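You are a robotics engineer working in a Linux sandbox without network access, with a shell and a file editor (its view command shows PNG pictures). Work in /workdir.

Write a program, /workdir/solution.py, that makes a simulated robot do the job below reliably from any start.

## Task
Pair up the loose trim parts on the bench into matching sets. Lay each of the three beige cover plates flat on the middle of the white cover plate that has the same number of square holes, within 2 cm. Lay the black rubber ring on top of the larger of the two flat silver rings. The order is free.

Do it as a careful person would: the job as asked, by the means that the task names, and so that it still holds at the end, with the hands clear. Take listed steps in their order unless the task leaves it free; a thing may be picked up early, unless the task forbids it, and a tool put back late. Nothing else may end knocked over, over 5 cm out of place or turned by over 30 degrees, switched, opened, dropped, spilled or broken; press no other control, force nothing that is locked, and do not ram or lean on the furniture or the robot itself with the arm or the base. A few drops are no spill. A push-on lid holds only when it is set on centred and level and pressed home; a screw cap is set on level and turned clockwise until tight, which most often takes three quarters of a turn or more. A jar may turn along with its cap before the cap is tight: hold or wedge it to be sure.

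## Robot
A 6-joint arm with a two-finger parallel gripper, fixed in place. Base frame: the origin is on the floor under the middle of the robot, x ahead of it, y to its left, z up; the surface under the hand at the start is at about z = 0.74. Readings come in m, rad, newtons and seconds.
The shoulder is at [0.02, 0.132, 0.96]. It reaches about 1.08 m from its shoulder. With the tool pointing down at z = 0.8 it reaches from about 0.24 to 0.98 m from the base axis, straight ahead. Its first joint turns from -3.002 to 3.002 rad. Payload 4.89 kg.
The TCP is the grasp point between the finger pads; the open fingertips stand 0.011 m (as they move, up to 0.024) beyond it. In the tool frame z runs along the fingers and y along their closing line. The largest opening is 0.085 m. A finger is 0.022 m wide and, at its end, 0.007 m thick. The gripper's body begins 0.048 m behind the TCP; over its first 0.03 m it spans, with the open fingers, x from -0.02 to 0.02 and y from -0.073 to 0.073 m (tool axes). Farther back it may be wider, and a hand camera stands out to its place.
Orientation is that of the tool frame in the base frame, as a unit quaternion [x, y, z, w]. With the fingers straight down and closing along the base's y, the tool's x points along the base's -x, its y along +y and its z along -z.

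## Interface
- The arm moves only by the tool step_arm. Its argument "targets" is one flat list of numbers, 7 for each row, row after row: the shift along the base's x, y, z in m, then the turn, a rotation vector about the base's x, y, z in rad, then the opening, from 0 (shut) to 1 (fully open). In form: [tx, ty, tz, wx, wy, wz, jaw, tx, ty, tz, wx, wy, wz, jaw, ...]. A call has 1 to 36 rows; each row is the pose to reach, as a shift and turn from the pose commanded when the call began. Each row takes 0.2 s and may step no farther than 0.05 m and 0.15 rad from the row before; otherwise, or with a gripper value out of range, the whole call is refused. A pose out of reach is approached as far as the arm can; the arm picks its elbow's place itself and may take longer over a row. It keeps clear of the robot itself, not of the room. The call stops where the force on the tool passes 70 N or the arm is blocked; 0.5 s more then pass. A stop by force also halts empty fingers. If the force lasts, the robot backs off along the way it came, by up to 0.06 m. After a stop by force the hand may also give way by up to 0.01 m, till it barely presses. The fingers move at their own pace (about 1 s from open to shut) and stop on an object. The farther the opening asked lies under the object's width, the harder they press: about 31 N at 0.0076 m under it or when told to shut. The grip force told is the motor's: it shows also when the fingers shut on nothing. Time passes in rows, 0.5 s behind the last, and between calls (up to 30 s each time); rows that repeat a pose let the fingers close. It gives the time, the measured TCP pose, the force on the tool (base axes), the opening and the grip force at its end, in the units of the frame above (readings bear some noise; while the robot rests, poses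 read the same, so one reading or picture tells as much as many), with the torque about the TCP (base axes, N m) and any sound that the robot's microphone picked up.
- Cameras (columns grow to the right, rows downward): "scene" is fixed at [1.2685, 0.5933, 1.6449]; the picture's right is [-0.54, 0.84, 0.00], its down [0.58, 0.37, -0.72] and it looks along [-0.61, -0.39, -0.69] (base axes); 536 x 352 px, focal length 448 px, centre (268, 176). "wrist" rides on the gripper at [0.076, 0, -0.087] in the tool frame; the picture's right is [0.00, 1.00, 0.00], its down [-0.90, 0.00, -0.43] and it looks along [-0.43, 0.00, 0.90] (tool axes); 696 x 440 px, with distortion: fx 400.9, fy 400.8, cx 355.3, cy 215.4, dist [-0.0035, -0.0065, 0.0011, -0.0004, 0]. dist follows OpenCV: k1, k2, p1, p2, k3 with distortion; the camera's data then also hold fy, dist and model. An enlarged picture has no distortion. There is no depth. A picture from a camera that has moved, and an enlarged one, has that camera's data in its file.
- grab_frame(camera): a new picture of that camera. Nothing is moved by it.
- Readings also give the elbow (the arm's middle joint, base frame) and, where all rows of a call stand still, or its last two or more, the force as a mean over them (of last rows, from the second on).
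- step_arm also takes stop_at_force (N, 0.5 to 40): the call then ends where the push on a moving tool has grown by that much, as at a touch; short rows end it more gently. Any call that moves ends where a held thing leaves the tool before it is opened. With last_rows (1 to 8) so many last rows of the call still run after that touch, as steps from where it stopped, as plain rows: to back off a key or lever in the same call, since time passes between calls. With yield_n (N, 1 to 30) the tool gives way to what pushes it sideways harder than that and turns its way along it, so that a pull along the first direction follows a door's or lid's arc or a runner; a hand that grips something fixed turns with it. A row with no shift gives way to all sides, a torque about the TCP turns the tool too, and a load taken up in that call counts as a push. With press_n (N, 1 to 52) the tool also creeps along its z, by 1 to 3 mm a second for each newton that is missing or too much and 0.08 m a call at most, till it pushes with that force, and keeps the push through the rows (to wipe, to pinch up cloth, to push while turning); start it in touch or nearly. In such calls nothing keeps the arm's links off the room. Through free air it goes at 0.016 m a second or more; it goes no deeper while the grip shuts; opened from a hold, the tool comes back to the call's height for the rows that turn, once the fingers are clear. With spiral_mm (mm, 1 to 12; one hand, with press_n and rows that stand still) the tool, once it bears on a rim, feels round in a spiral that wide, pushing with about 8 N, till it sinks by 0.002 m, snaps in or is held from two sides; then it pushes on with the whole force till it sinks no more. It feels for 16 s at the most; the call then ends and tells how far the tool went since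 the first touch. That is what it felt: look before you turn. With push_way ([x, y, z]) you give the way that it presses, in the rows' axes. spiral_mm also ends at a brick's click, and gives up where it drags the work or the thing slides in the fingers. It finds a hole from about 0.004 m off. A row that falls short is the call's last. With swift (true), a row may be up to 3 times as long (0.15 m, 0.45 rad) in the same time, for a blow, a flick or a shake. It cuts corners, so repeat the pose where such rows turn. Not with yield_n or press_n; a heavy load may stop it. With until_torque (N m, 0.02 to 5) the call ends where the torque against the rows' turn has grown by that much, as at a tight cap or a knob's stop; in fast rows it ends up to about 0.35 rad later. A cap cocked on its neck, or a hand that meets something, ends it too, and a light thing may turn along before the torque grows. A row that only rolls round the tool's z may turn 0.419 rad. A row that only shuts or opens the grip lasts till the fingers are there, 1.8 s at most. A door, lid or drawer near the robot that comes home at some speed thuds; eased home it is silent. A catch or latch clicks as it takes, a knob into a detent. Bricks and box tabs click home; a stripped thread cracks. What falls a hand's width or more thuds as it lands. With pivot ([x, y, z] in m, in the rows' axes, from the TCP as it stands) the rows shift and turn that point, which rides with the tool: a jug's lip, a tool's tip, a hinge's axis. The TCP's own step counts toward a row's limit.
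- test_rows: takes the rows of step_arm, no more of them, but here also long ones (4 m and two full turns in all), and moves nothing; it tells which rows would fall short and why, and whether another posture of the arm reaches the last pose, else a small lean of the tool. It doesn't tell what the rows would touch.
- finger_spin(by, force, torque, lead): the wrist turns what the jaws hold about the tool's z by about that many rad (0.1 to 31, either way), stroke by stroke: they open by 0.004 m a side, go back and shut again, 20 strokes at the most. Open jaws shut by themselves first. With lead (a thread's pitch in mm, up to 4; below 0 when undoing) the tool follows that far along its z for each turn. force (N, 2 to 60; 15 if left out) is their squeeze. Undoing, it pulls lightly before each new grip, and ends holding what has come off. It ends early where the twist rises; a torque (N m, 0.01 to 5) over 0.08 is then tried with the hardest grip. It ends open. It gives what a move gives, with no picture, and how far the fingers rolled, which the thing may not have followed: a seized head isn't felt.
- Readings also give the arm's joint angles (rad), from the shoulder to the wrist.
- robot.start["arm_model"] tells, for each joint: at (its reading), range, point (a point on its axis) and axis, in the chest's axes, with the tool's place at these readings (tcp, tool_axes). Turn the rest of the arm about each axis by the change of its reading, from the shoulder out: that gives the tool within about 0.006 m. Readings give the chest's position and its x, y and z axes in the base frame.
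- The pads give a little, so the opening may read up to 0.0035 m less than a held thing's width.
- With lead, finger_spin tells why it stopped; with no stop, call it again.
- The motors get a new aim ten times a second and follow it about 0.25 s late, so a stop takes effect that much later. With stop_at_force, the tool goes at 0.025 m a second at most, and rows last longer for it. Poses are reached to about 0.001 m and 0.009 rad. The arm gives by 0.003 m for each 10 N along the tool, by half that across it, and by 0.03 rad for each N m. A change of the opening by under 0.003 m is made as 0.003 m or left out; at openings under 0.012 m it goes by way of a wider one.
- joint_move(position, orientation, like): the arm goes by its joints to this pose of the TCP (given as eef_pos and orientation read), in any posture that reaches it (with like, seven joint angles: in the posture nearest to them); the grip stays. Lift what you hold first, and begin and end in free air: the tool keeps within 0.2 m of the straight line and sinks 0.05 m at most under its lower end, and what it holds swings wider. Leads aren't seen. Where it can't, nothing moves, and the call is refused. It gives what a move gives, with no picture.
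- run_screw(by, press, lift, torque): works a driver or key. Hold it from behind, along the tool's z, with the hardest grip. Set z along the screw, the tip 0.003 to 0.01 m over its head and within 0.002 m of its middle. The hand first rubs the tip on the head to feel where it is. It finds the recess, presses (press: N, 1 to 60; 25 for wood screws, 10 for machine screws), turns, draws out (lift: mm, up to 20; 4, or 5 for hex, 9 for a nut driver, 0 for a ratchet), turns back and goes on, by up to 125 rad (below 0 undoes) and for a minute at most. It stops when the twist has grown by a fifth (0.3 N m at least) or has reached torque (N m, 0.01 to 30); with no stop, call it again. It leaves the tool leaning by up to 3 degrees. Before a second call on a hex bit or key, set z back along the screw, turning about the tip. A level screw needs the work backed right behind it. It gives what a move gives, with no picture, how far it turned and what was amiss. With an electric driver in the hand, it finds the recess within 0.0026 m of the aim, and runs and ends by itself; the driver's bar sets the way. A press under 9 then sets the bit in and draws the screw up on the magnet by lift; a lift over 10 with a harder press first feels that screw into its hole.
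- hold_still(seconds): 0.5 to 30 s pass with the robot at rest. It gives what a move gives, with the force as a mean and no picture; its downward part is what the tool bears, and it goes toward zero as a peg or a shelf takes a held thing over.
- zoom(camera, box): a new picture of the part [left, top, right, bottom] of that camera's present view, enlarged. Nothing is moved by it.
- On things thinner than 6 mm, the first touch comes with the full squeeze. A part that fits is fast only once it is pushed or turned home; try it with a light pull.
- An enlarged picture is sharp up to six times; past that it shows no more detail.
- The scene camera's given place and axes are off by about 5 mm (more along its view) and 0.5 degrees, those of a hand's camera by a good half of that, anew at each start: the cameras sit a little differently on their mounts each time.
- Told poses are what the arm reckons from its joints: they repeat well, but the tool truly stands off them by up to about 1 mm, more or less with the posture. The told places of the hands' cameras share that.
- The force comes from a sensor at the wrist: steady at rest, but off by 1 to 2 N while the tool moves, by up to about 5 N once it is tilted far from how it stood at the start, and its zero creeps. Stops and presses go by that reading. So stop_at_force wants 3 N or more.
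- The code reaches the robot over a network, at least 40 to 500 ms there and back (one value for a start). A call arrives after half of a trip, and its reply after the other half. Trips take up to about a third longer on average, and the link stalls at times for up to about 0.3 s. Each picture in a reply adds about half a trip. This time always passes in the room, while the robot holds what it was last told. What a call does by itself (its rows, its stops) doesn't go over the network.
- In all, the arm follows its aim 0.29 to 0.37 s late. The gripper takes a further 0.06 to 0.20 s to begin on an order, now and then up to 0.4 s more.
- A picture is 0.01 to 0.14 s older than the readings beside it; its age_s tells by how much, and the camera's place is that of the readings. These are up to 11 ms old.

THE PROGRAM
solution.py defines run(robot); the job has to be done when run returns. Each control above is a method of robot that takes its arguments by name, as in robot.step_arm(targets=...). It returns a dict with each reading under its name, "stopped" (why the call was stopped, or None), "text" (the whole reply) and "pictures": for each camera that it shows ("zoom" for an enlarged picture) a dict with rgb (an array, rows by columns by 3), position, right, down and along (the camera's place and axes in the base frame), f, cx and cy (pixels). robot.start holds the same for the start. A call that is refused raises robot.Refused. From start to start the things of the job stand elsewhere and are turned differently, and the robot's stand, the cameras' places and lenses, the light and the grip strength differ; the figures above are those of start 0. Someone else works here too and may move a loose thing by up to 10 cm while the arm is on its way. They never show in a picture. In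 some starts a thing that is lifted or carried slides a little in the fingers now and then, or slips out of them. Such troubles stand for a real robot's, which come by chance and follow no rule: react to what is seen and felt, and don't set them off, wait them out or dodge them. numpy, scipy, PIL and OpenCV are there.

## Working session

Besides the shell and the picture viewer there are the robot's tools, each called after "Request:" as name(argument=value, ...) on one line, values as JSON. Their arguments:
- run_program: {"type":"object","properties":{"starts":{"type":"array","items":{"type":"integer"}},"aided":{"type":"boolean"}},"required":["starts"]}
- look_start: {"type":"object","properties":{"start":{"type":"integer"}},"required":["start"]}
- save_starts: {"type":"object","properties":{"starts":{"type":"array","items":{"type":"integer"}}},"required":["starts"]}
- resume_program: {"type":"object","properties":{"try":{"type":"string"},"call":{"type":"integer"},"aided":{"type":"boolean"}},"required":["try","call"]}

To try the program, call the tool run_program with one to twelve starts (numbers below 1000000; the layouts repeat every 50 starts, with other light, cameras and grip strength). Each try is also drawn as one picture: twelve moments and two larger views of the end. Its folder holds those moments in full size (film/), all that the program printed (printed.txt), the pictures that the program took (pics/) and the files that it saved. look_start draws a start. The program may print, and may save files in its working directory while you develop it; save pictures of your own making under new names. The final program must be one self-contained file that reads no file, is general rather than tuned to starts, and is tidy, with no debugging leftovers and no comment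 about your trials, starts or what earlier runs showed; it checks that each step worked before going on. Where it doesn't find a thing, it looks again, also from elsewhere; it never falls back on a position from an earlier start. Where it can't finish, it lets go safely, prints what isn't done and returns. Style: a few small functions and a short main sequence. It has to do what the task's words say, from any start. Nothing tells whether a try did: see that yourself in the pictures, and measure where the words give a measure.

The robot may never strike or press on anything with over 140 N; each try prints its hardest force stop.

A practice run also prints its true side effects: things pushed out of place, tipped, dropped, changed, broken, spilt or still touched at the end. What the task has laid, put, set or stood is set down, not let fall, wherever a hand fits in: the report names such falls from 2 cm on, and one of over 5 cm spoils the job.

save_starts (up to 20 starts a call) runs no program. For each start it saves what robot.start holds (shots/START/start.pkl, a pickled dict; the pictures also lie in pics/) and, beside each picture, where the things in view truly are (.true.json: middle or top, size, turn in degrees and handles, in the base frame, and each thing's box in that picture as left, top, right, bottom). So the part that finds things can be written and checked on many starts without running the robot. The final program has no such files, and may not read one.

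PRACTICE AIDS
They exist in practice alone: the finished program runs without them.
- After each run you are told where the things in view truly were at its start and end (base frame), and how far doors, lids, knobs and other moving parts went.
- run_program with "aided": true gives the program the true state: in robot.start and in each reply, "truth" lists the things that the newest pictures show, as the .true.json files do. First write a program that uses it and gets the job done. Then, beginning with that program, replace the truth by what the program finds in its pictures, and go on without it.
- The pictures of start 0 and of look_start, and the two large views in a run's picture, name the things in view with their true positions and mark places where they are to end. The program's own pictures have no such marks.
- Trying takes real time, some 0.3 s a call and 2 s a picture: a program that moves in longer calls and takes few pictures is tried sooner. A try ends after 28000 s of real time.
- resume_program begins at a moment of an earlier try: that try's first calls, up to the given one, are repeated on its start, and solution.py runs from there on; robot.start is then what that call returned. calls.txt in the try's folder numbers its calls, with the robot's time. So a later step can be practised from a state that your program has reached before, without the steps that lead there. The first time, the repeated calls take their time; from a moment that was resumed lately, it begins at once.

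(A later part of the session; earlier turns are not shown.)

```bash
cd /workdir; grep -h "^stood\|^topple\|^paired\|^The\|^setup" runs/026_*/trace.txt | cut -c1-220; ls runs | tail -8; wc -l main.py solution.py
```

```text
setup it slipped out of the fingers
setup the fingers did not get round it
setup it slipped out of the fingers
stood 90 157.0
topple 70
paired True
stood 90 116.0
topple 30
paired True
stood 90 49.0
topple 140
paired True
stood 90 -139.0
topple 130
paired True
025_start212
025_start213
025_start406
026_start230
026_start305
026_start318
026_start322
026_start323
  764 main.py
  845 solution.py
 1609 total
```

```bash
cd /workdir; sed -n 1,400p main.py
```

```text
"""Lay each beige plate on the white plate with as many holes, and the rubber ring on the large washer.

Places on the bench are complex numbers x + iy in the base frame; lengths are in m, angles in rad.
"""
from collections import namedtuple
from dataclasses import dataclass, replace
from itertools import islice

import cv2
import numpy as np
from scipy import ndimage, optimize
from scipy.spatial.transform import Rotation

# The bench and the parts.
BENCH_Z = 0.74
PLATE_LENGTH, PLATE_WIDTH, HOLE_PITCH = 0.114, 0.070, 0.0265
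HOLE_PATTERNS = {1: [0, 0, 1, 0, 0], 2: [0, 1, 0, 1, 0], 3: [1, 0, 1, 0, 1]}
RING_RADII = {"rubber": (0.015, 0.009), "silver": (0.018, 0.0065)}
THICKNESS = {"plate": 0.0065, "rubber": 0.009, "silver": 0.003}
CLEARLY_SEEN = {"plate": 0.75, "rubber": 0.68, "silver": 0.85}  # how well the outline has to fit, out of 1
PAIRS = {f"beige {holes}-hole plate": f"white {holes}-hole plate" for holes in HOLE_PATTERNS}
PAIRS["rubber ring"] = "large silver ring"

# The robot.
PAN_AXIS, SHOULDER_Z, EASY_REACH, FARTHEST = 0.06 + 0j, 0.96, 0.55, 1.12
TOOL_LENGTH, WRIST_LINK, WRIST_SIDE = 0.242, 0.1, 0.134
WRIST_REACH = (0.28, 0.805)
FULL_OPENING, FINGER_WIDTH = 0.085, 0.022
FINGERTIP_BY_OPENING = ([0.029, 0.043, 0.070, 0.076, 0.085], [0.0234, 0.0221, 0.0161, 0.0142, 0.0106])
PAD_COLOUR = np.array([1.04, 1.0, 0.97])
HAZE = 20  # added to all colour values, so that their ratios mean the same in dark places as in light ones

# How the parts are handled.
OVERLOOK_Z, LIFT, TIP_CLEARANCE, TOUCH_FORCE, MOVED = 1.13, 0.048, 0.001, 5, 0.015
ATTEMPTS, ROUNDS = 12, 4
Handling = namedtuple("Handling", "opening width squeeze lean tolerance")
HANDLING = {"plate": Handling(0.078, PLATE_WIDTH, 0.061, 0.0, 0.010),
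            "rubber": Handling(0.046, 0.030, 0.024, np.radians(25), 0.006)}

# The fingers close across the heading. A positive lean points them forward along it; a roll lowers one of them.
Pose = namedtuple("Pose", "place z heading lean roll", defaults=[0.0])
# A part is held with this lean, and with the TCP this far ahead of its middle.
Grip = namedtuple("Grip", "lean ahead")


@dataclass(eq=False)
class Part:
    kind: str
    place: complex
    turn: float
    score: float
    holes: int = 0
    tint: float = 0.0       # how much warmer than white it looks
    upright: bool = False   # the rubber ring may come to stand on its edge; its turn is then that of its axis
    partner: "Part" = None  # the other part of its pair
    home: "Part" = None     # its best sighting in the survey
    doubt: float = 0.13     # how far it may be from where it was last known
    floor: float = 0.0      # the height of what it lies on
    misses: int = 0         # failed grips where it lies; a plate is tried level, then straddled, then slid
    laid_from: Pose = None  # where the hand hovered when it set the part down on its partner

    def covers(self, places, margin=0.0):
        offset = (places - self.place) / unit(self.turn)
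        if self.kind == "plate":
            return (abs(offset.real) < PLATE_LENGTH / 2 + margin) & (abs(offset.imag) < PLATE_WIDTH / 2 + margin)
        return abs(offset) < RING_RADII[self.kind][0] + RING_RADII["rubber"][1] + margin


class Trouble(Exception):
    """A step did not work out."""


def unit(angle):
    return np.exp(1j * angle)


def wrap(angle):
    return np.angle(unit(angle))


# ---------------------------------------------------------------- seeing

def camera_axes(picture):
    return np.array([picture["right"], picture["down"], picture["along"]])


def remounted(picture, mount):
    """The picture with its camera shifted (mount[:3]) and turned (mount[3:]) in the camera's own axes."""
    axes = camera_axes(picture)
    right, down, along = Rotation.from_rotvec(mount[3:]).as_matrix() @ axes
    return dict(picture, position=picture["position"] + mount[:3] @ axes, right=right, down=down, along=along)


def white_balance(reading):
    """The gains that take the colour cast out of the hand's pictures; the open finger pads serve as a grey card."""
    picture = reading["pictures"]["wrist"]
    pads = [(x, side * reading["width"] / 2, z)
            for x in np.linspace(-0.007, 0.007, 8) for side in (-1, 1) for z in np.linspace(-0.02, 0.005, 12)]
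    points = reading["eef_pos"] + Rotation.from_quat(reading["orientation"]).apply(pads)
    x, y, depth = camera_axes(picture) @ (points - picture["position"]).T
    pixels = [picture["cy"] + picture["f"] * y / depth, picture["cx"] + picture["f"] * x / depth]
    layers = np.moveaxis(cv2.GaussianBlur(np.float32(picture["rgb"]) + HAZE, (0, 0), 2), 2, 0)
    grey = np.array([np.median(ndimage.map_coordinates(layer, pixels, order=0, mode="nearest")) for layer in layers])
    return PAD_COLOUR * grey[1] / grey


def ray_hit(picture, ray, z):
    """Where a ray, given in the camera's axes, meets the plane at height z."""
    way = ray @ camera_axes(picture)
    return complex(*(picture["position"] + way * (z - picture["position"][2]) / way[2])[:2])


class TopView:
    """A picture redrawn as seen from straight above the plane at height z, with its edges."""

    def __init__(self, picture, z, step):
        distance = (z - picture["position"][2]) / picture["along"][2]
        half = min(1.05 * distance, 1.0)
        self.corner, self.step = ray_hit(picture, np.array([0, 0, 1]), z) - half * (1 + 1j), step
        ticks = np.arange(0, 2 * half, step)
        grid = self.corner + ticks[:, None] + 1j * ticks
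        rays = np.dstack([grid.real, grid.imag, np.full(grid.shape, z)]) - picture["position"]
        rgb, f, cx, cy = (picture[key] for key in ("rgb", "f", "cx", "cy"))
        if "dist" in picture:
            rgb = cv2.undistort(rgb, np.array([[f, 0, cx], [0, f, cy], [0, 0, 1]]), np.array(picture["dist"]))
        scale = f / np.maximum(rays @ picture["along"], 1e-3)
        u = np.float32(rays @ picture["right"] * scale + cx - 0.5)
        v = np.float32(rays @ picture["down"] * scale + cy - 0.5)
        shown = (u > 2) & (v > 2) & (u < rgb.shape[1] - 3) & (v < rgb.shape[0] - 3)
        rgb = (np.float32(rgb) + HAZE) * np.float32(picture.get("gains", 1))
        rgb = cv2.GaussianBlur(rgb, (0, 0), max(0.5, 0.6 * step * f / distance))
        self.rgb = cv2.remap(rgb, u, v, cv2.INTER_LINEAR, borderMode=cv2.BORDER_REPLICATE)

        # Edges are kept as squared complex slopes, so light-on-dark and dark-on-light count alike.
        # Slopes of hue are turned down where the camera's grain would let them drown those of brightness.
        r, g, b = np.moveaxis(np.log(self.rgb), 2, 0)
        layers = [cv2.GaussianBlur(layer, (0, 0), blur)
                  for layer, blur in (((2 * r + g + b) / 4, 1.0), (2 * (r - g), 1.5), (2 * (g - b), 1.5))]
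        slopes = [cv2.Sobel(layer, -1, 0, 1) + 1j * cv2.Sobel(layer, -1, 1, 0) for layer in layers]
        grain = [np.median(abs(slope[shown])) + 1e-4 for slope in slopes]
        slopes[1:] = [slope * min(1, 0.4 * grain[0] / level) for slope, level in zip(slopes[1:], grain[1:])]
        power = sum(abs(slope) ** 2 for slope in slopes)
        power += 4 * np.median(power[shown]) + 1e-4
        self.edges = shown * sum(slope ** 2 for slope in slopes) / power
        self.weighted_edges = self.edges * np.sqrt(power)

    def sample(self, layer, points):
        cells = (points - self.corner) / self.step
        return ndimage.map_coordinates(layer, [cells.real, cells.imag], order=1)

    def colours(self, points):
        return np.stack([self.sample(self.rgb[..., c], points) for c in range(3)], axis=-1).clip(min=1)

    def edge_fit(self, edges, points, normals):
        return np.mean((self.sample(edges, points) / normals ** 2).real, axis=-1)

    def match(self, points, normals, turns, least):
        """Yield place, turn and score wherever the edges follow the outline of these points."""
        def fit(edges, place, turn):
            return self.edge_fit(edges, place + points * unit(turn), normals * unit(turn))

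        n = int(abs(points).max() / self.step) + 2
        scores = []
        for turn in turns:
            cells = np.rint(points * unit(turn) / self.step) + n * (1 + 1j)
            kernel = np.zeros((2 * n + 1, 2 * n + 1), np.complex64)
            np.add.at(kernel, (cells.real.astype(int), cells.imag.astype(int)), (normals * unit(turn)) ** 2)
            scores.append(sum(cv2.filter2D(np.float32(side(self.edges)), -1, side(kernel) / len(points))
                              for side in (np.real, np.imag)))
        best = np.max(scores, axis=0)
        for i, j in np.argwhere((best > least) & (best == ndimage.maximum_filter(best, int(0.02 / self.step)))):
            place, turn = self.corner + (i + 1j * j) * self.step, turns[np.argmax([s[i, j] for s in scores])]
            if abs(place - PAN_AXIS) < FARTHEST:
                dx, dy, dturn = optimize.minimize(
                    lambda d: -fit(self.weighted_edges, place + d[0] + 1j * d[1], turn + 10 * d[2]), np.zeros(3),
                    method="Nelder-Mead", options=dict(initial_simplex=np.eye(4, 3) * self.step, xatol=1e-4, fatol=1)).x
                place, turn = place + dx + 1j * dy, turn + 10 * dturn
                if (score := fit(self.edges, place, turn)) > least:
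                    yield place, turn, score


def patch(half_length, half_width):
    return (np.linspace(-half_length, half_length, 9)[:, None] + 1j * np.linspace(-half_width, half_width, 13)).ravel()


def circle(radius):
    return radius * unit(np.linspace(0, 2 * np.pi, int(radius * 4000), endpoint=False))


def surroundings(place, radius, step=0.002):
    ticks = np.arange(-radius, radius, step)
    return (place + ticks[:, None] + 1j * ticks).ravel()


def see_plates(picture, floor=0.0):
    """Rectangles of a plate's size with a pale, even face and one of the hole patterns."""
    view = TopView(picture, BENCH_Z + floor + 0.7 * THICKNESS["plate"], 0.002)
    side = np.linspace(-0.48, 0.48, 56) * PLATE_LENGTH + 0.5j * PLATE_WIDTH
    end = np.linspace(-0.48j, 0.48j, 34) * PLATE_WIDTH + 0.5 * PLATE_LENGTH
    outline = np.r_[side, end, -side, -end]
    normals = np.tile(np.r_[np.full(len(side), 1j), np.ones(len(end))], 2)
    strip = patch(0.42 * PLATE_LENGTH, 0.1 * PLATE_WIDTH) + 0.3j * PLATE_WIDTH
    for place, turn, score in view.match(outline, normals, np.radians(np.arange(0, 180, 5)), 0.45):
        face = view.colours(place + np.r_[strip, -strip] * unit(turn))
        colour = np.median(face, axis=0)
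        unevenness = np.percentile(abs(face[:, 0] / colour[0] - 1), 75)
        if colour[0] < 150 or colour.max() > 2 * colour.min() or unevenness > 0.15:
            continue
        bands = [place + (patch(0.003, 0.011) + k * HOLE_PITCH / 2) * unit(turn) for k in range(-2, 3)]
        hole_sides = np.maximum([view.edge_fit(view.weighted_edges, band, 1j * unit(turn)) for band in bands], 0)
        tint = min(np.percentile(np.log(half[:, 0] / half[:, 2]), 75) for half in np.split(face, 2))
        for holes, pattern in HOLE_PATTERNS.items():
            is_hole = np.array(pattern, bool)
            if hole_sides[is_hole].min() > 2 * hole_sides[~is_hole].max() + 0.05:
                yield Part("plate", place, turn, score, holes, tint)


def see_rings(picture, floor=0.0):
    """Black or silver rings of the right sizes, with nothing gaudy in or round them."""
    for kind, (outer, inner) in RING_RADII.items():
        view = TopView(picture, BENCH_Z + floor + 0.7 * THICKNESS[kind], 0.001)
        outline = np.r_[circle(outer), circle(inner)]
        for place, _, score in view.match(outline, outline / abs(outline), [0.0], 0.6):
            hole, wall, around = (np.median(view.colours(place + circle(radius)), axis=0)
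                                  for radius in (inner / 2, (outer + inner) / 2, outer + 0.011))
            plain = all(c[1] < 1.08 * c[0] and c.max() < 1.7 * c.min() for c in (hole, around))
            grey = wall.max() < 1.3 * wall.min()
            shade = wall[0] < min(0.93 * around[0], 170) if kind == "rubber" else wall[2] > 1.1 * around[2]
            if plain and grey and shade:
                yield Part(kind, place, 0.0, score)


def silhouette(x, y, axis):
    """Points and normals of the rubber ring's outline, given how its own three axes show in a top view."""
    rim = circle(RING_RADII["rubber"][0])
    points, normals = rim.real * x + rim.imag * y, 1j * unit(np.angle(rim.real * y - rim.imag * x))
    face = np.sign((points / normals).real * (axis / normals).real)
    return points + face * axis * THICKNESS["rubber"] / 2, normals


def see_upright_rings(picture):
    """Lone black spots with the outline of a ring on its edge rather than that of a lying one."""
    z = BENCH_Z + RING_RADII["rubber"][0]
    view = TopView(picture, z, 0.001)
    red = np.log(view.rgb[..., 0])
    darkness = cv2.GaussianBlur(red, (0, 0), 20) - cv2.GaussianBlur(red, (0, 0), 6)
    for i, j in np.argwhere((darkness > 0.25) & (darkness == ndimage.maximum_filter(darkness, 30))):
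        spot = view.corner + (i + 1j * j) * view.step
        slant = (spot - complex(*picture["position"][:2])) / (picture["position"][2] - z)
        if abs(slant) > 0.8:  # from so far aside a lying ring looks the same
            continue
        # Seen edge on, it could be any dark streak; that case is left to another view.
        axes = [axis for axis in unit(np.radians(np.arange(0, 180, 10))) if abs((slant / axis).real) > 0.2]
        shapes = [silhouette(1, 1j, slant)] + [silhouette(1j * axis, slant, axis) for axis in axes]
        places = surroundings(spot, 0.008, view.step)
        fits = np.array([view.edge_fit(view.edges, places[:, None] + points, normals) for points, normals in shapes])
        shape, at = np.unravel_index(fits.argmax(), fits.shape)
        body = np.median(view.colours(places[at] + 0.75 * shapes[shape][0]), axis=0)
        around = np.percentile(view.colours(places[at] + circle(0.025)), 3, axis=0)
        black = body.max() < 1.3 * body.min() and body[0] < 0.85 * around[0]
        if black and fits.max() > max(0.75, fits[0].max() + 0.05):
            yield Part("rubber", places[at], np.angle(axes[shape - 1]), fits.max(), upright=True)


def white_sticks_out(picture, part, parts):
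    """Whether this is a plate with white showing close round it, beyond what a centred partner would show."""
    if part.kind != "plate":
        return False
    view, grid = TopView(picture, BENCH_Z + THICKNESS["plate"], 0.002), surroundings(part.place, 0.09)
    known = [replace(other, place=part.place) if other is part.partner else other for other in parts]
    rim = grid[part.covers(grid, 0.016) & ~np.any([other.covers(grid, 0.010) for other in known], axis=0)]
    beige = np.median(view.colours(grid[part.covers(grid)]), axis=0)
    return np.mean((view.colours(rim) > beige * [0.8, 0.85, 0.95]).all(axis=1)) > 0.08


def clearest_way(picture, part, ways):
    """The shift that leaves the most bare wood round a part. Dark things and the floor count as worst."""
    grid = surroundings(part.place, 0.15)
    grid = grid[~part.covers(grid, 0.004)]
    red, green, blue = TopView(picture, BENCH_Z, 0.002).colours(grid).T
    rosy = np.log(red * blue / green ** 2)
    bare = abs(rosy - np.median(rosy[(rosy > 0) & (rosy < 0.3)])) < 0.07
    clutter = np.where(bare, 0, np.where(blue > 150, 1, 3))
    return min(ways, key=lambda way: sum(clutter[part.covers(grid - way, margin)].sum() for margin in (0, 0.02)))


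def name_parts(sightings):
    """Merge the sightings from several pictures and pair up the best of each sort; the warmer twin is the beige."""
    groups = []
    for part in sorted(sightings, key=lambda part: -part.score):
        same = [g for g in groups if (g.kind, g.holes) == (part.kind, part.holes) and abs(g.place - part.place) < 0.03]
        if same:
            same[0].score += part.score ** 4
            same[0].tint = max(same[0].tint, part.tint)  # glare only ever makes beige look paler
        else:
            groups.append(replace(part, score=part.score ** 4, home=part))
    groups.sort(key=lambda g: -g.score)
    pairs = [sorted([g for g in groups if g.holes == holes][:2], key=lambda g: -g.tint) for holes in HOLE_PATTERNS]
    pairs.append([g for g in groups if g.kind == "rubber"][:1] + [g for g in groups if g.kind == "silver"][:1])
    parts = {}
    for names, pair in zip(PAIRS.items(), pairs):
        if len(pair) == 2 and (pair[0].kind == "rubber" or pair[0].tint > pair[1].tint + 0.07):
            pair[0].partner, pair[1].partner = pair[1], pair[0]
            parts.update(zip(names, pair))
    return parts


def recognise(sightings, part):
    """The sighting of this part, if any. Twin plates are told apart by tint, in doubt by where they were."""
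    def is_part(seen):
        plausible = abs(seen.place - part.place) < part.doubt or seen.score > 0.85
        if (seen.kind, seen.holes) != (part.kind, part.holes) or not plausible:
            return False
        if part.kind != "plate":
            return True
        white, beige = sorted((part, part.partner), key=lambda plate: plate.tint)
        warmth = (seen.tint - white.tint) / (beige.tint - white.tint)
        nearer_beige = abs(seen.place - beige.place) < abs(seen.place - white.place) + 0.005
        looks_beige = warmth > (0.2 if nearer_beige else 0.45)
        return looks_beige if part is beige else not looks_beige and not beige.covers(seen.place)

    return max(filter(is_part, sightings), key=lambda seen: seen.score - abs(seen.place - part.place), default=None)


def fit_mount(pictures, plate):
    """The change of the camera's mount that puts the plate at one place in all pictures, and the misfit left."""
    z, mount = BENCH_Z + 0.7 * THICKNESS["plate"], np.zeros(6)
    likely = np.array([0.004] * 3 + [0.006] * 3)
    for _ in range(2):
        rays = []
        for picture in pictures:
            corrected = remounted(picture, mount)
            rays += [(picture, camera_axes(corrected) @ ([seen.place.real, seen.place.imag, z] - corrected["position"]))
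                     for seen in sorted(see_plates(corrected), key=lambda seen: abs(seen.place - plate.place))[:1]
                     if abs(seen.place - plate.place) < 0.03]
        if len(rays) < max(4, len(pictures) - 1):
            return mount, np.inf

        def scatter(mount):
            places = np.array([ray_hit(remounted(picture, mount), ray, z) for picture, ray in rays])
            return places - places.mean()

        mount = optimize.least_squares(lambda m: np.r_[scatter(m).view(float) / 0.0005, m / likely], mount).x
    return mount, abs(scatter(mount)).max()


# ---------------------------------------------------------------- moving

def azimuth(place):
    return np.angle(place - PAN_AXIS)


def orientation(pose):
    return Rotation.from_euler("ZXY", [pose.heading, pose.roll, np.pi - pose.lean])


def in_reach(pose):
    """Whether the arm gets to this pose without being stretched straight, folded up or wound up."""
    wrist = pose.place - PAN_AXIS - TOOL_LENGTH * np.sin(pose.lean) * unit(pose.heading)
    if abs(wrist) <= WRIST_SIDE:
        return False
    roll = wrap(pose.heading - np.angle(wrist) + np.arcsin(WRIST_SIDE / abs(wrist)))
    link = WRIST_LINK * unit(np.arctan(np.tan(pose.lean) * np.cos(roll)))
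    height = pose.z + TOOL_LENGTH * np.cos(pose.lean) - SHOULDER_Z
    stretch = abs(complex(np.sqrt(abs(wrist) ** 2 - WRIST_SIDE ** 2), height) - link)
    return WRIST_REACH[0] < stretch < WRIST_REACH[1] and abs(roll) < 2.7


def tip_depth(opening, lean):
    """How far the lowest corner of the fingertips lies under the TCP."""
    return np.interp(opening, *FINGERTIP_BY_OPENING) * np.cos(lean) + FINGER_WIDTH / 2 * abs(np.sin(lean))


class Hand:
    """The gripper, moved in straight lines, and its camera."""

    def __init__(self, robot):
        self.robot, self.reading = robot, robot.start
        self.opening, self.held = FULL_OPENING, None
        self.mount, self.gains = np.zeros(6), white_balance(robot.start)

    @property
    def pose(self):
        x, y, z = self.reading["eef_pos"]
        heading, roll, pitch = Rotation.from_quat(self.reading["orientation"]).as_euler("ZXY")
        return Pose(complex(x, y), z, heading, wrap(np.pi - pitch), roll)

    def follow(self, poses, **stops):
        """Run through the poses in one call; returns why it was stopped, if it was."""
        position, turned = np.array(self.reading["eef_pos"]), Rotation.from_quat(self.reading["orientation"])
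        rows = [[*([p.place.real, p.place.imag, p.z] - position), *(orientation(p) * turned.inv()).as_rotvec(),
                 self.opening / FULL_OPENING] for p in poses]
        self.reading = self.robot.step_arm(targets=np.ravel(rows).tolist(), **stops)
        if self.held:
            self.held.place, self.held.floor = self.pose.place, 0.0
            if not self.feels_part():
                self.held = None
                raise Trouble("it slipped out of the fingers")
        return self.reading["stopped"]
```

```bash
cd /workdir; sed -n 400,800p main.py
```

```text
    def move(self, goal):
        # Headings are counted from the azimuth, so that the wrist never turns through its stop.
        a, b = (p._replace(heading=azimuth(p.place) + wrap(p.heading - azimuth(p.place))) for p in (self.pose, goal))
        length = np.hypot(abs(b.place - a.place), b.z - a.z)
        angle = np.linalg.norm([b.heading - a.heading, b.lean - a.lean, b.roll - a.roll])
        count = int(max(length / 0.035, angle / 0.12)) + 2
        poses = [Pose(*values) for values in zip(*(np.linspace(p, q, count + 1)[1:] for p, q in zip(a, b)))]
        for first in range(0, count, 24):
            stopped = self.follow(poses[first:first + 24])
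            if stopped:
                raise Trouble(stopped)
        if np.hypot(abs(self.pose.place - goal.place), self.pose.z - goal.z) > 0.006:
            raise Trouble("the arm fell short of its goal")

    def rise_to(self, z):
        self.move(self.pose._replace(z=z))

    def touch_down(self, expected_z):
        """Sink until something is felt, slowly near the height where it should be; returns how much higher it is."""
        start = self.pose
        heights = np.r_[np.arange(start.z - 0.005, expected_z + 0.009, -0.005)[-22:],
                        np.arange(min(expected_z + 0.008, start.z), expected_z - 0.012, -0.002)]
        if not self.follow([start._replace(z=z) for z in heights], stop_at_force=TOUCH_FORCE):
            raise Trouble("felt nothing underneath")
        return self.pose.z - expected_z

    def set_opening(self, opening):
        self.opening = opening
        self.follow([self.pose] * 3)

    def feels_part(self):
        return self.reading["grip_force"] > 2 and self.reading["width"] > self.opening + 0.0007

    def release(self, opening):
        self.held = None
        self.set_opening(opening)

    def picture(self):
        return dict(self.robot.grab_frame(camera="wrist")["pictures"]["wrist"], gains=self.gains)


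# ---------------------------------------------------------------- looking for the parts

def overlook(hand, place, back=0.14, swing=0.0):
    """Move high above the clutter, short of this place or leaning back, so that the camera looks down on it."""
    if hand.pose.z < OVERLOOK_Z - 0.01 and place != hand.pose.place:
        overlook(hand, hand.pose.place)
    heading, hand.opening = azimuth(place), FULL_OPENING
    if abs(heading - azimuth(hand.pose.place)) > 1.2:  # go round the robot rather than close past it
        overlook(hand, PAN_AXIS + 0.7 * unit((heading + azimuth(hand.pose.place)) / 2))
    wanted = abs(place - PAN_AXIS) - back
    radius = np.clip(wanted, 0.42, 0.78)
    lean = np.clip((wanted - radius) / (OVERLOOK_Z - BENCH_Z), -0.35, 0.0)
    hand.move(Pose(PAN_AXIS + radius * unit(heading + swing), OVERLOOK_Z, heading, lean))


def survey(hand):
    """Find all the parts with the hand's camera; the scene camera tells where to begin."""
    overlook(hand, hand.pose.place)
    scene = hand.robot.grab_frame(camera="scene")["pictures"]["scene"]
    places = [plate.place for plate in see_plates(scene)] or [hand.pose.place]
    places.sort(key=azimuth, reverse=bool(azimuth(hand.pose.place) > azimuth(np.mean(places))))
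    low, high = sorted(azimuth(places[end]) for end in (0, -1))
    sweep = np.arange(low - 0.45, high + 0.6, 0.3)
    rounds = [places] + [PAN_AXIS + r * unit(a) for r, a in ((0.85, sweep[::-1]), (0.65, sweep), (0.45, sweep[::-1]))]
    sightings, parts = [], {}
    for places in rounds:
        for place in places:
            overlook(hand, place, back=0.05)
            picture = hand.picture()
            sightings += [*see_plates(picture), *see_rings(picture)]
        parts = name_parts(sightings)
        if sum(part.home.score > CLEARLY_SEEN[part.kind] for part in parts.values()) == 2 * len(PAIRS):
            break
    return parts


def calibrate(hand, parts):
    """Find how the camera truly sits on the hand, by looking at a plate near the robot from several sides."""
    plates = [part for part in parts if part.kind == "plate"]
    for plate in sorted(plates, key=lambda plate: abs(abs(plate.place - PAN_AXIS) - EASY_REACH))[:3]:
        overlook(hand, plate.place)
        pictures = []
        for height, aside, swing in ((0.28, 0, -1.4), (0.09, -0.08, -1.4), (0.09, -0.09, 0), (0.09, 0.09, 0),
                                     (0.09, 0.08, 1.4), (0.28, 0, 1.4)):
            heading = azimuth(plate.place) + swing
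            pose = Pose(plate.place + 1j * aside * unit(heading), BENCH_Z + height, heading, 0.0)
            if in_reach(pose):
                hand.move(pose)
                pictures.append(hand.picture())
        mount, misfit = fit_mount(pictures, plate)
        if misfit < 0.002:
            hand.mount = mount
            return


def glance(hand, part):
    """Take a picture and bring the places of the part and its partner up to date; returns it if it shows the part."""
    picture = remounted(hand.picture(), hand.mount)
    sightings = list((see_plates if part.kind == "plate" else see_rings)(picture, part.floor))
    if part.kind == "rubber":
        sightings += see_upright_rings(picture)
    found = {known: recognise(sightings, known) for known in (part, part.partner) if known is not hand.held}
    for known, seen in found.items():
        if seen:
            known.misses *= abs(seen.place - known.place) < MOVED
            known.place, known.turn, known.upright = seen.place, seen.turn, seen.upright
    return picture if found[part] else None


def views(hand, part):
    """Look for a part from above, from one side after the other, and yield the pictures that show it."""
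    for back, swing in ((0.14, 0.0), (0.1, 0.2), (0.1, -0.2), (0.25, 0.0)):
        overlook(hand, part.place, back, swing)
        picture = glance(hand, part)
        if picture:
            yield picture


def find(hand, part):
    for picture in views(hand, part):
        return picture
    raise Trouble("not to be seen")


def lies_askew(hand, part, parts):
    """Whether a white plate shows from under the part. Glare looks alike, but from one side only."""
    return all(white_sticks_out(picture, part, parts) for picture in islice(views(hand, part), 2))


# ---------------------------------------------------------------- handling the parts

def hover(part, grip, heading):
    """The pose from which the hand sinks to take a part from this place, or to lay one there."""
    z = BENCH_Z + tip_depth(PLATE_WIDTH if part.kind == "plate" else 0.0, grip.lean) + TIP_CLEARANCE + LIFT
    return Pose(part.place + grip.ahead * unit(heading), z, heading, grip.lean)


def approach(part, grip, skew_allowed):
    """Cost and hover pose of the best heading. The camera should stay on the robot's side of the hand."""
    outward = azimuth(part.place) - 0.15
    if part.kind != "plate":
        outward += (0.0, -0.7, 0.7)[part.misses % 3]
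    options = [(np.inf, None)]
    for step in np.radians(np.arange(0, 360, 15 if skew_allowed or part.kind != "plate" else 180)):
        heading = (part.turn if part.kind == "plate" else outward) + step
        pose = hover(part, grip, heading)
        if in_reach(pose) and in_reach(pose._replace(z=pose.z - LIFT)):
            skew = abs(np.sin(step)) if part.kind == "plate" else 0.0
            options.append((0.1 * abs(wrap(heading - outward)) ** 2 + (2 + 3 * skew) * (skew > 0.01), pose))
    return min(options, key=lambda option: option[0])


def choose_grip(part, goal):
    """The plainest grip that reaches both places, if any; a plate may be held nearer to one end."""
    handling = HANDLING[part.kind]
    options = []
    for lean in np.radians(np.arange(-35, 41, 5)):
        pads = np.interp(handling.width, *FINGERTIP_BY_OPENING) * np.sin(lean) - 0.3 * FINGER_WIDTH * np.sign(lean)
        for shift in np.linspace(-0.03, 0.03, 5) if part.kind == "plate" else [0.0]:
            grip = Grip(lean, shift - pads)
            cost = 6 * abs(lean - handling.lean) + 1000 * shift ** 2
            options.append((cost + approach(part, grip, False)[0] + approach(goal, grip, True)[0], grip))
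    cost, grip = min(options, key=lambda option: option[0])
    return grip if cost < np.inf else None


def floor_under(part, parts):
    """The height of whatever lies under the middle of the part."""
    under = [other for other in parts if other is not part and other.kind != "rubber" and other.covers(part.place)]
    return max((other.floor + THICKNESS[other.kind] for other in under), default=0.0)


def hover_over(hand, part, goal):
    """Get right above the part, following it if it has been moved; returns the grip to take."""
    settled = False
    for _ in range(5):
        grip, place, turn = choose_grip(part, goal), part.place, part.turn
        if not grip:
            raise Trouble("no grip reaches it")
        hand.opening = min(HANDLING[part.kind].opening + 0.003 * part.misses, FULL_OPENING)
        hand.move(approach(part, grip, False)[1])
        if settled:
            return grip
        if not glance(hand, part):
            find(hand, part)
        settled = abs(part.place - place) < MOVED and abs(np.sin(part.turn - turn)) < 0.1
    raise Trouble("it does not stay in its place")


def point_at(hand, place, way):
    """Hold the shut fingertips above this place, leaning if a stroke this way needs it; returns the pose."""
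    heading = azimuth(place)
    for lean in np.radians([0, 20, -20, 35, -35]):
        above = Pose(place - tip_depth(0.0, 0.0) * np.sin(lean) * unit(heading), BENCH_Z + 0.07, heading, lean)
        if in_reach(above) and in_reach(above._replace(place=above.place + way)):
            hand.opening = 0.0
            hand.move(above)
            return above
    raise Trouble("out of the arm's reach")


def slide(hand, plate, way):
    """Draw a plate along the bench with the fingertips."""
    above = point_at(hand, plate.place + 0.02 * way / abs(way), way)
    hand.touch_down(BENCH_Z + plate.floor + THICKNESS["plate"] + tip_depth(0.0, above.lean))
    stroke = [hand.pose._replace(place=hand.pose.place + share * way) for share in np.linspace(0, 1, 11)]
    hand.follow(stroke, press_n=TOUCH_FORCE, push_way=[0, 0, -1])
    hand.rise_to(above.z)


def topple(hand, ring, picture):
    """Nudge over a ring that stands on its edge, towards its clearer side."""
    way = clearest_way(picture, ring, np.array([0.028, -0.028]) * unit(ring.turn))
    above = point_at(hand, ring.place - way, way)
    low = above._replace(z=BENCH_Z + ring.floor + 0.018 + tip_depth(0.0, above.lean))
    hand.follow([low, low._replace(place=low.place + 1.2 * way)], stop_at_force=TOUCH_FORCE)
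    hand.rise_to(above.z)


def free(hand, plate, goal, picture):
    """Slide a plate away from what hems it in, or towards the middle of the arm's reach if no grip reaches it."""
    ways = 0.04 * unit(np.radians(np.arange(0, 360, 15)))
    if not choose_grip(plate, goal):
        strain = abs(abs(plate.place + ways - PAN_AXIS) - EASY_REACH)
        ways = ways[np.argsort(strain)[:7]]
    plate.misses += 1
    slide(hand, plate, clearest_way(picture, plate, ways))


def straddle(hand, step):
    """With one finger standing on a low step, roll the hand until the other one stands on the bench."""
    level = hand.pose
    for roll in np.array([step, -step]) / hand.reading["width"]:
        hand.move(level._replace(z=level.z + 0.004 + step / 2, roll=roll))
        if hand.touch_down(level.z - step / 2) < step / 3:
            return True
    return False


def feel_floor(hand, part):
    """Sink beside the part; returns the height at which the fingertips can close on it, if they got round it."""
    on_bench = BENCH_Z + tip_depth(hand.reading["width"], hand.pose.lean)
    step = hand.touch_down(on_bench + part.floor) + part.floor
    if part.kind == "plate" and part.misses % 3 == 1 and 0.004 < step < 0.016:
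        return hand.pose.z - on_bench if straddle(hand, step) else None
    if step < part.floor + 0.6 * THICKNESS[part.kind]:
        return max(step, part.floor) if part.floor else step
    return None


def pick(hand, part):
    """Close the fingers on the part, just above what it lies on, and lift it."""
    handling, above = HANDLING[part.kind], hand.pose
    floor = feel_floor(hand, part)
    if floor is not None:
        hand.rise_to(BENCH_Z + floor + TIP_CLEARANCE + tip_depth(handling.width, above.lean))
        hand.set_opening(handling.squeeze)
    if not hand.feels_part() or hand.reading["width"] > handling.width + 0.003:
        part.misses += 1
        raise Trouble("the fingers did not get round it")
    hand.held, part.doubt = part, 0.4
    hand.move(above)


def carry(hand, end, parts):
    """Go to this pose by way of the clear strip of the bench that the plates were found on."""
    homes = np.array([part.home.place for part in parts if part.kind == "plate"])
    inward = 1j * unit(np.angle(np.sum((homes - homes.mean()) ** 2)) / 2)
    inward *= np.sign((homes.mean() / inward).real)
    for pose in (hand.pose, end):
        too_deep = ((pose.place - homes.mean()) / inward).real - 0.1
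        corner = pose._replace(place=pose.place - too_deep * inward)
        if too_deep > 0.02 and abs(end.place - hand.pose.place) > 0.08 and in_reach(corner):
            hand.move(corner)
    hand.move(end)


def lay(hand, part, grip, goal, parts):
    """Carry the held part to the goal, lower it until it rests there, let go and rise."""
    carry(hand, approach(goal, grip, True)[1], parts)
    if goal is part.partner and glance(hand, goal):
        hand.move(approach(goal, grip, True)[1] or hand.pose)
    above, floor = hand.pose, THICKNESS[goal.kind] * (goal is part.partner)
    higher = hand.touch_down(above.z - LIFT + floor)
    part.place, part.turn, part.floor = above.place - grip.ahead * unit(above.heading), above.heading, floor
    part.laid_from = above if goal is part.partner and higher > -0.004 else None
    hand.release(HANDLING[part.kind].opening)
    hand.move(above)


def transfer(hand, part, parts):
    """Lay the part on its partner; or back where it came from, if it hides a partner that has been moved."""
    part.laid_from = None
    hides_partner = not any(views(hand, part.partner)) and lies_askew(hand, part, parts)
    goal = part.home if hides_partner else part.partner
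    picture = find(hand, part)
    part.floor = floor_under(part, parts)
    if part.upright:
        topple(hand, part, picture)
    elif part.kind == "plate" and (part.misses % 3 == 2 or not choose_grip(part, goal)):
        free(hand, part, goal, picture)
    else:
        grip = hover_over(hand, part, goal)
        part.floor = floor_under(part, parts)
        pick(hand, part)
        lay(hand, part, grip, goal, parts)


def is_centred(part):
    return abs(part.place - part.partner.place) < HANDLING[part.kind].tolerance


def is_paired(hand, part, parts):
    """Look from above, and in doubt from near by, whether the part was laid on the middle of its partner."""
    if not part.laid_from or lies_askew(hand, part, parts) or part.upright:
        return False
    if not is_centred(part):
        hand.move(part.laid_from)
        glance(hand, part)
    return is_centred(part)


def recover(hand):
    """Set down whatever is held, open the fingers and get clear of the bench."""
    try:
        if hand.held:
            hand.touch_down(BENCH_Z + tip_depth(hand.reading["width"], hand.pose.lean))
    except Trouble as trouble:
        print("While setting down:", trouble)
    hand.release(min(hand.reading["width"] + 0.008, FULL_OPENING) if hand.feels_part() else hand.opening)
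    hand.follow([hand.pose._replace(z=max(hand.pose.z, min(hand.pose.z + 0.045, BENCH_Z + 0.075)))] * 2)


def pair_up(hand, name, parts):
    """Work on one pair until it is seen to be right; tells whether it is."""
    for _ in range(ATTEMPTS):
        try:
            if is_paired(hand, parts[name], parts.values()):
                return True
            transfer(hand, parts[name], parts.values())
        except (Trouble, hand.robot.Refused) as trouble:
            print(f"The {name}: {trouble}.")
            recover(hand)
    return False


def run(robot):
    hand, done = Hand(robot), {}
    try:
        parts = survey(hand)
        calibrate(hand, parts.values())
        for repeat in range(ROUNDS):  # a further round checks that the work on one pair did not upset another
            for name in filter(parts.get, PAIRS):
                done[name] = pair_up(hand, name, parts)
            if repeat and all(done.values()):
                break
        overlook(hand, hand.pose.place, back=0.25)
    except (Trouble, robot.Refused) as trouble:
        print("Stopping:", trouble)
        recover(hand)
    for name, partner in PAIRS.items():
        if not done.get(name):
            print(f"Not done: the {name} on the {partner}.")
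```

```bash
cd /workdir; cp main.py main_v9.py; cat main.py shim.py > solution.py; python -c "import ast;ast.parse(open('solution.py').read())"; cat shim.py | head -80
```

```text
# ---- practice logging
import pickle as _pk
_run, _T, _print = run, [], print
def print(*a):
    _T.append(' '.join(map(str, a)))
class _Spy:
    def __init__(s, robot):
        s._r, s.start, s.Refused, s.log = robot, robot.start, robot.Refused, []
    def __getattr__(s, name):
        def call(**k):
            r = getattr(s._r, name)(**k)
            s.log.append((name, {a: b for a, b in k.items() if a != 'targets'}, r))
            if name == 'step_arm':
                print(f"  [{len(s.log)}] t={r['time']} {np.round(r['eef_pos'],4)} w={r['width']} g={r['grip_force']} F={r['force']} {(r['stopped'] or '')[:70]}")
            return r
        return call
_glance = glance
def glance(hand, part):
    pic = _glance(hand, part); ok = pic is not None; partner = part.partner
    print(f"  [{len(hand.robot.log)}] glance {part.kind}{part.holes}{'b' if part.tint > partner.tint else ''} {ok} {np.round(part.place,4)} {np.degrees(part.turn):.1f} partner {np.round(partner.place,4)}")
    hand.robot.log[-1][1].update(glance=(part.kind, part.holes, part.tint > partner.tint, ok, part.place, part.floor, bool(hand.held)), mount=hand.mount)
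    return pic
_survey = survey
def survey(hand):
    p = _survey(hand)
    for k, v in sorted(p.items()): print('  survey', k, np.round(v.place, 3), round(np.degrees(v.turn)), round(v.score, 2), round(v.tint, 2))
    return p
_fm = fit_mount
def fit_mount(*a):
    m, e = _fm(*a); print('  mount', len(a[0]), np.round(m[:3] * 1000, 1), np.round(np.degrees(m[3:]), 2), round(e * 1000, 2)); return m, e
_st = straddle
def straddle(hand, step):
    r = _st(hand, step); print('straddle', round(step * 1000), r); return r
_sc = slide
def slide(hand, p, way):
    print('slide', p.holes, round(np.degrees(np.angle(way)))); return _sc(hand, p, way)
_lay = lay
def lay(hand, p, grip, goal, parts):
    if goal is not p.partner: print('put aside', p.kind, p.holes)
    _lay(hand, p, grip, goal, parts)
    if goal is p.partner and not p.laid_from: print('nothing under', p.kind, p.holes)
_ip = is_paired
def is_paired(hand, p, parts):
    r = _ip(hand, p, parts)
    if p.laid_from and not r: print('not paired', p.kind, p.holes)
    return r
_ws = white_sticks_out
def white_sticks_out(pic, p, parts):
    r = _ws(pic, p, parts)
    if r: print('sticks out', p.holes)
    return r
def run(robot):
    spy = _Spy(robot)
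    try: _run(spy)
    finally:
        _pk.dump(spy.log, open('log.pkl', 'wb')); open('trace.txt', 'w').write('\n'.join(_T) + '\n')
_tp = topple
def topple(hand, p, pic):
    print('topple', round(np.degrees(p.turn))); _tp(hand, p, pic)
```

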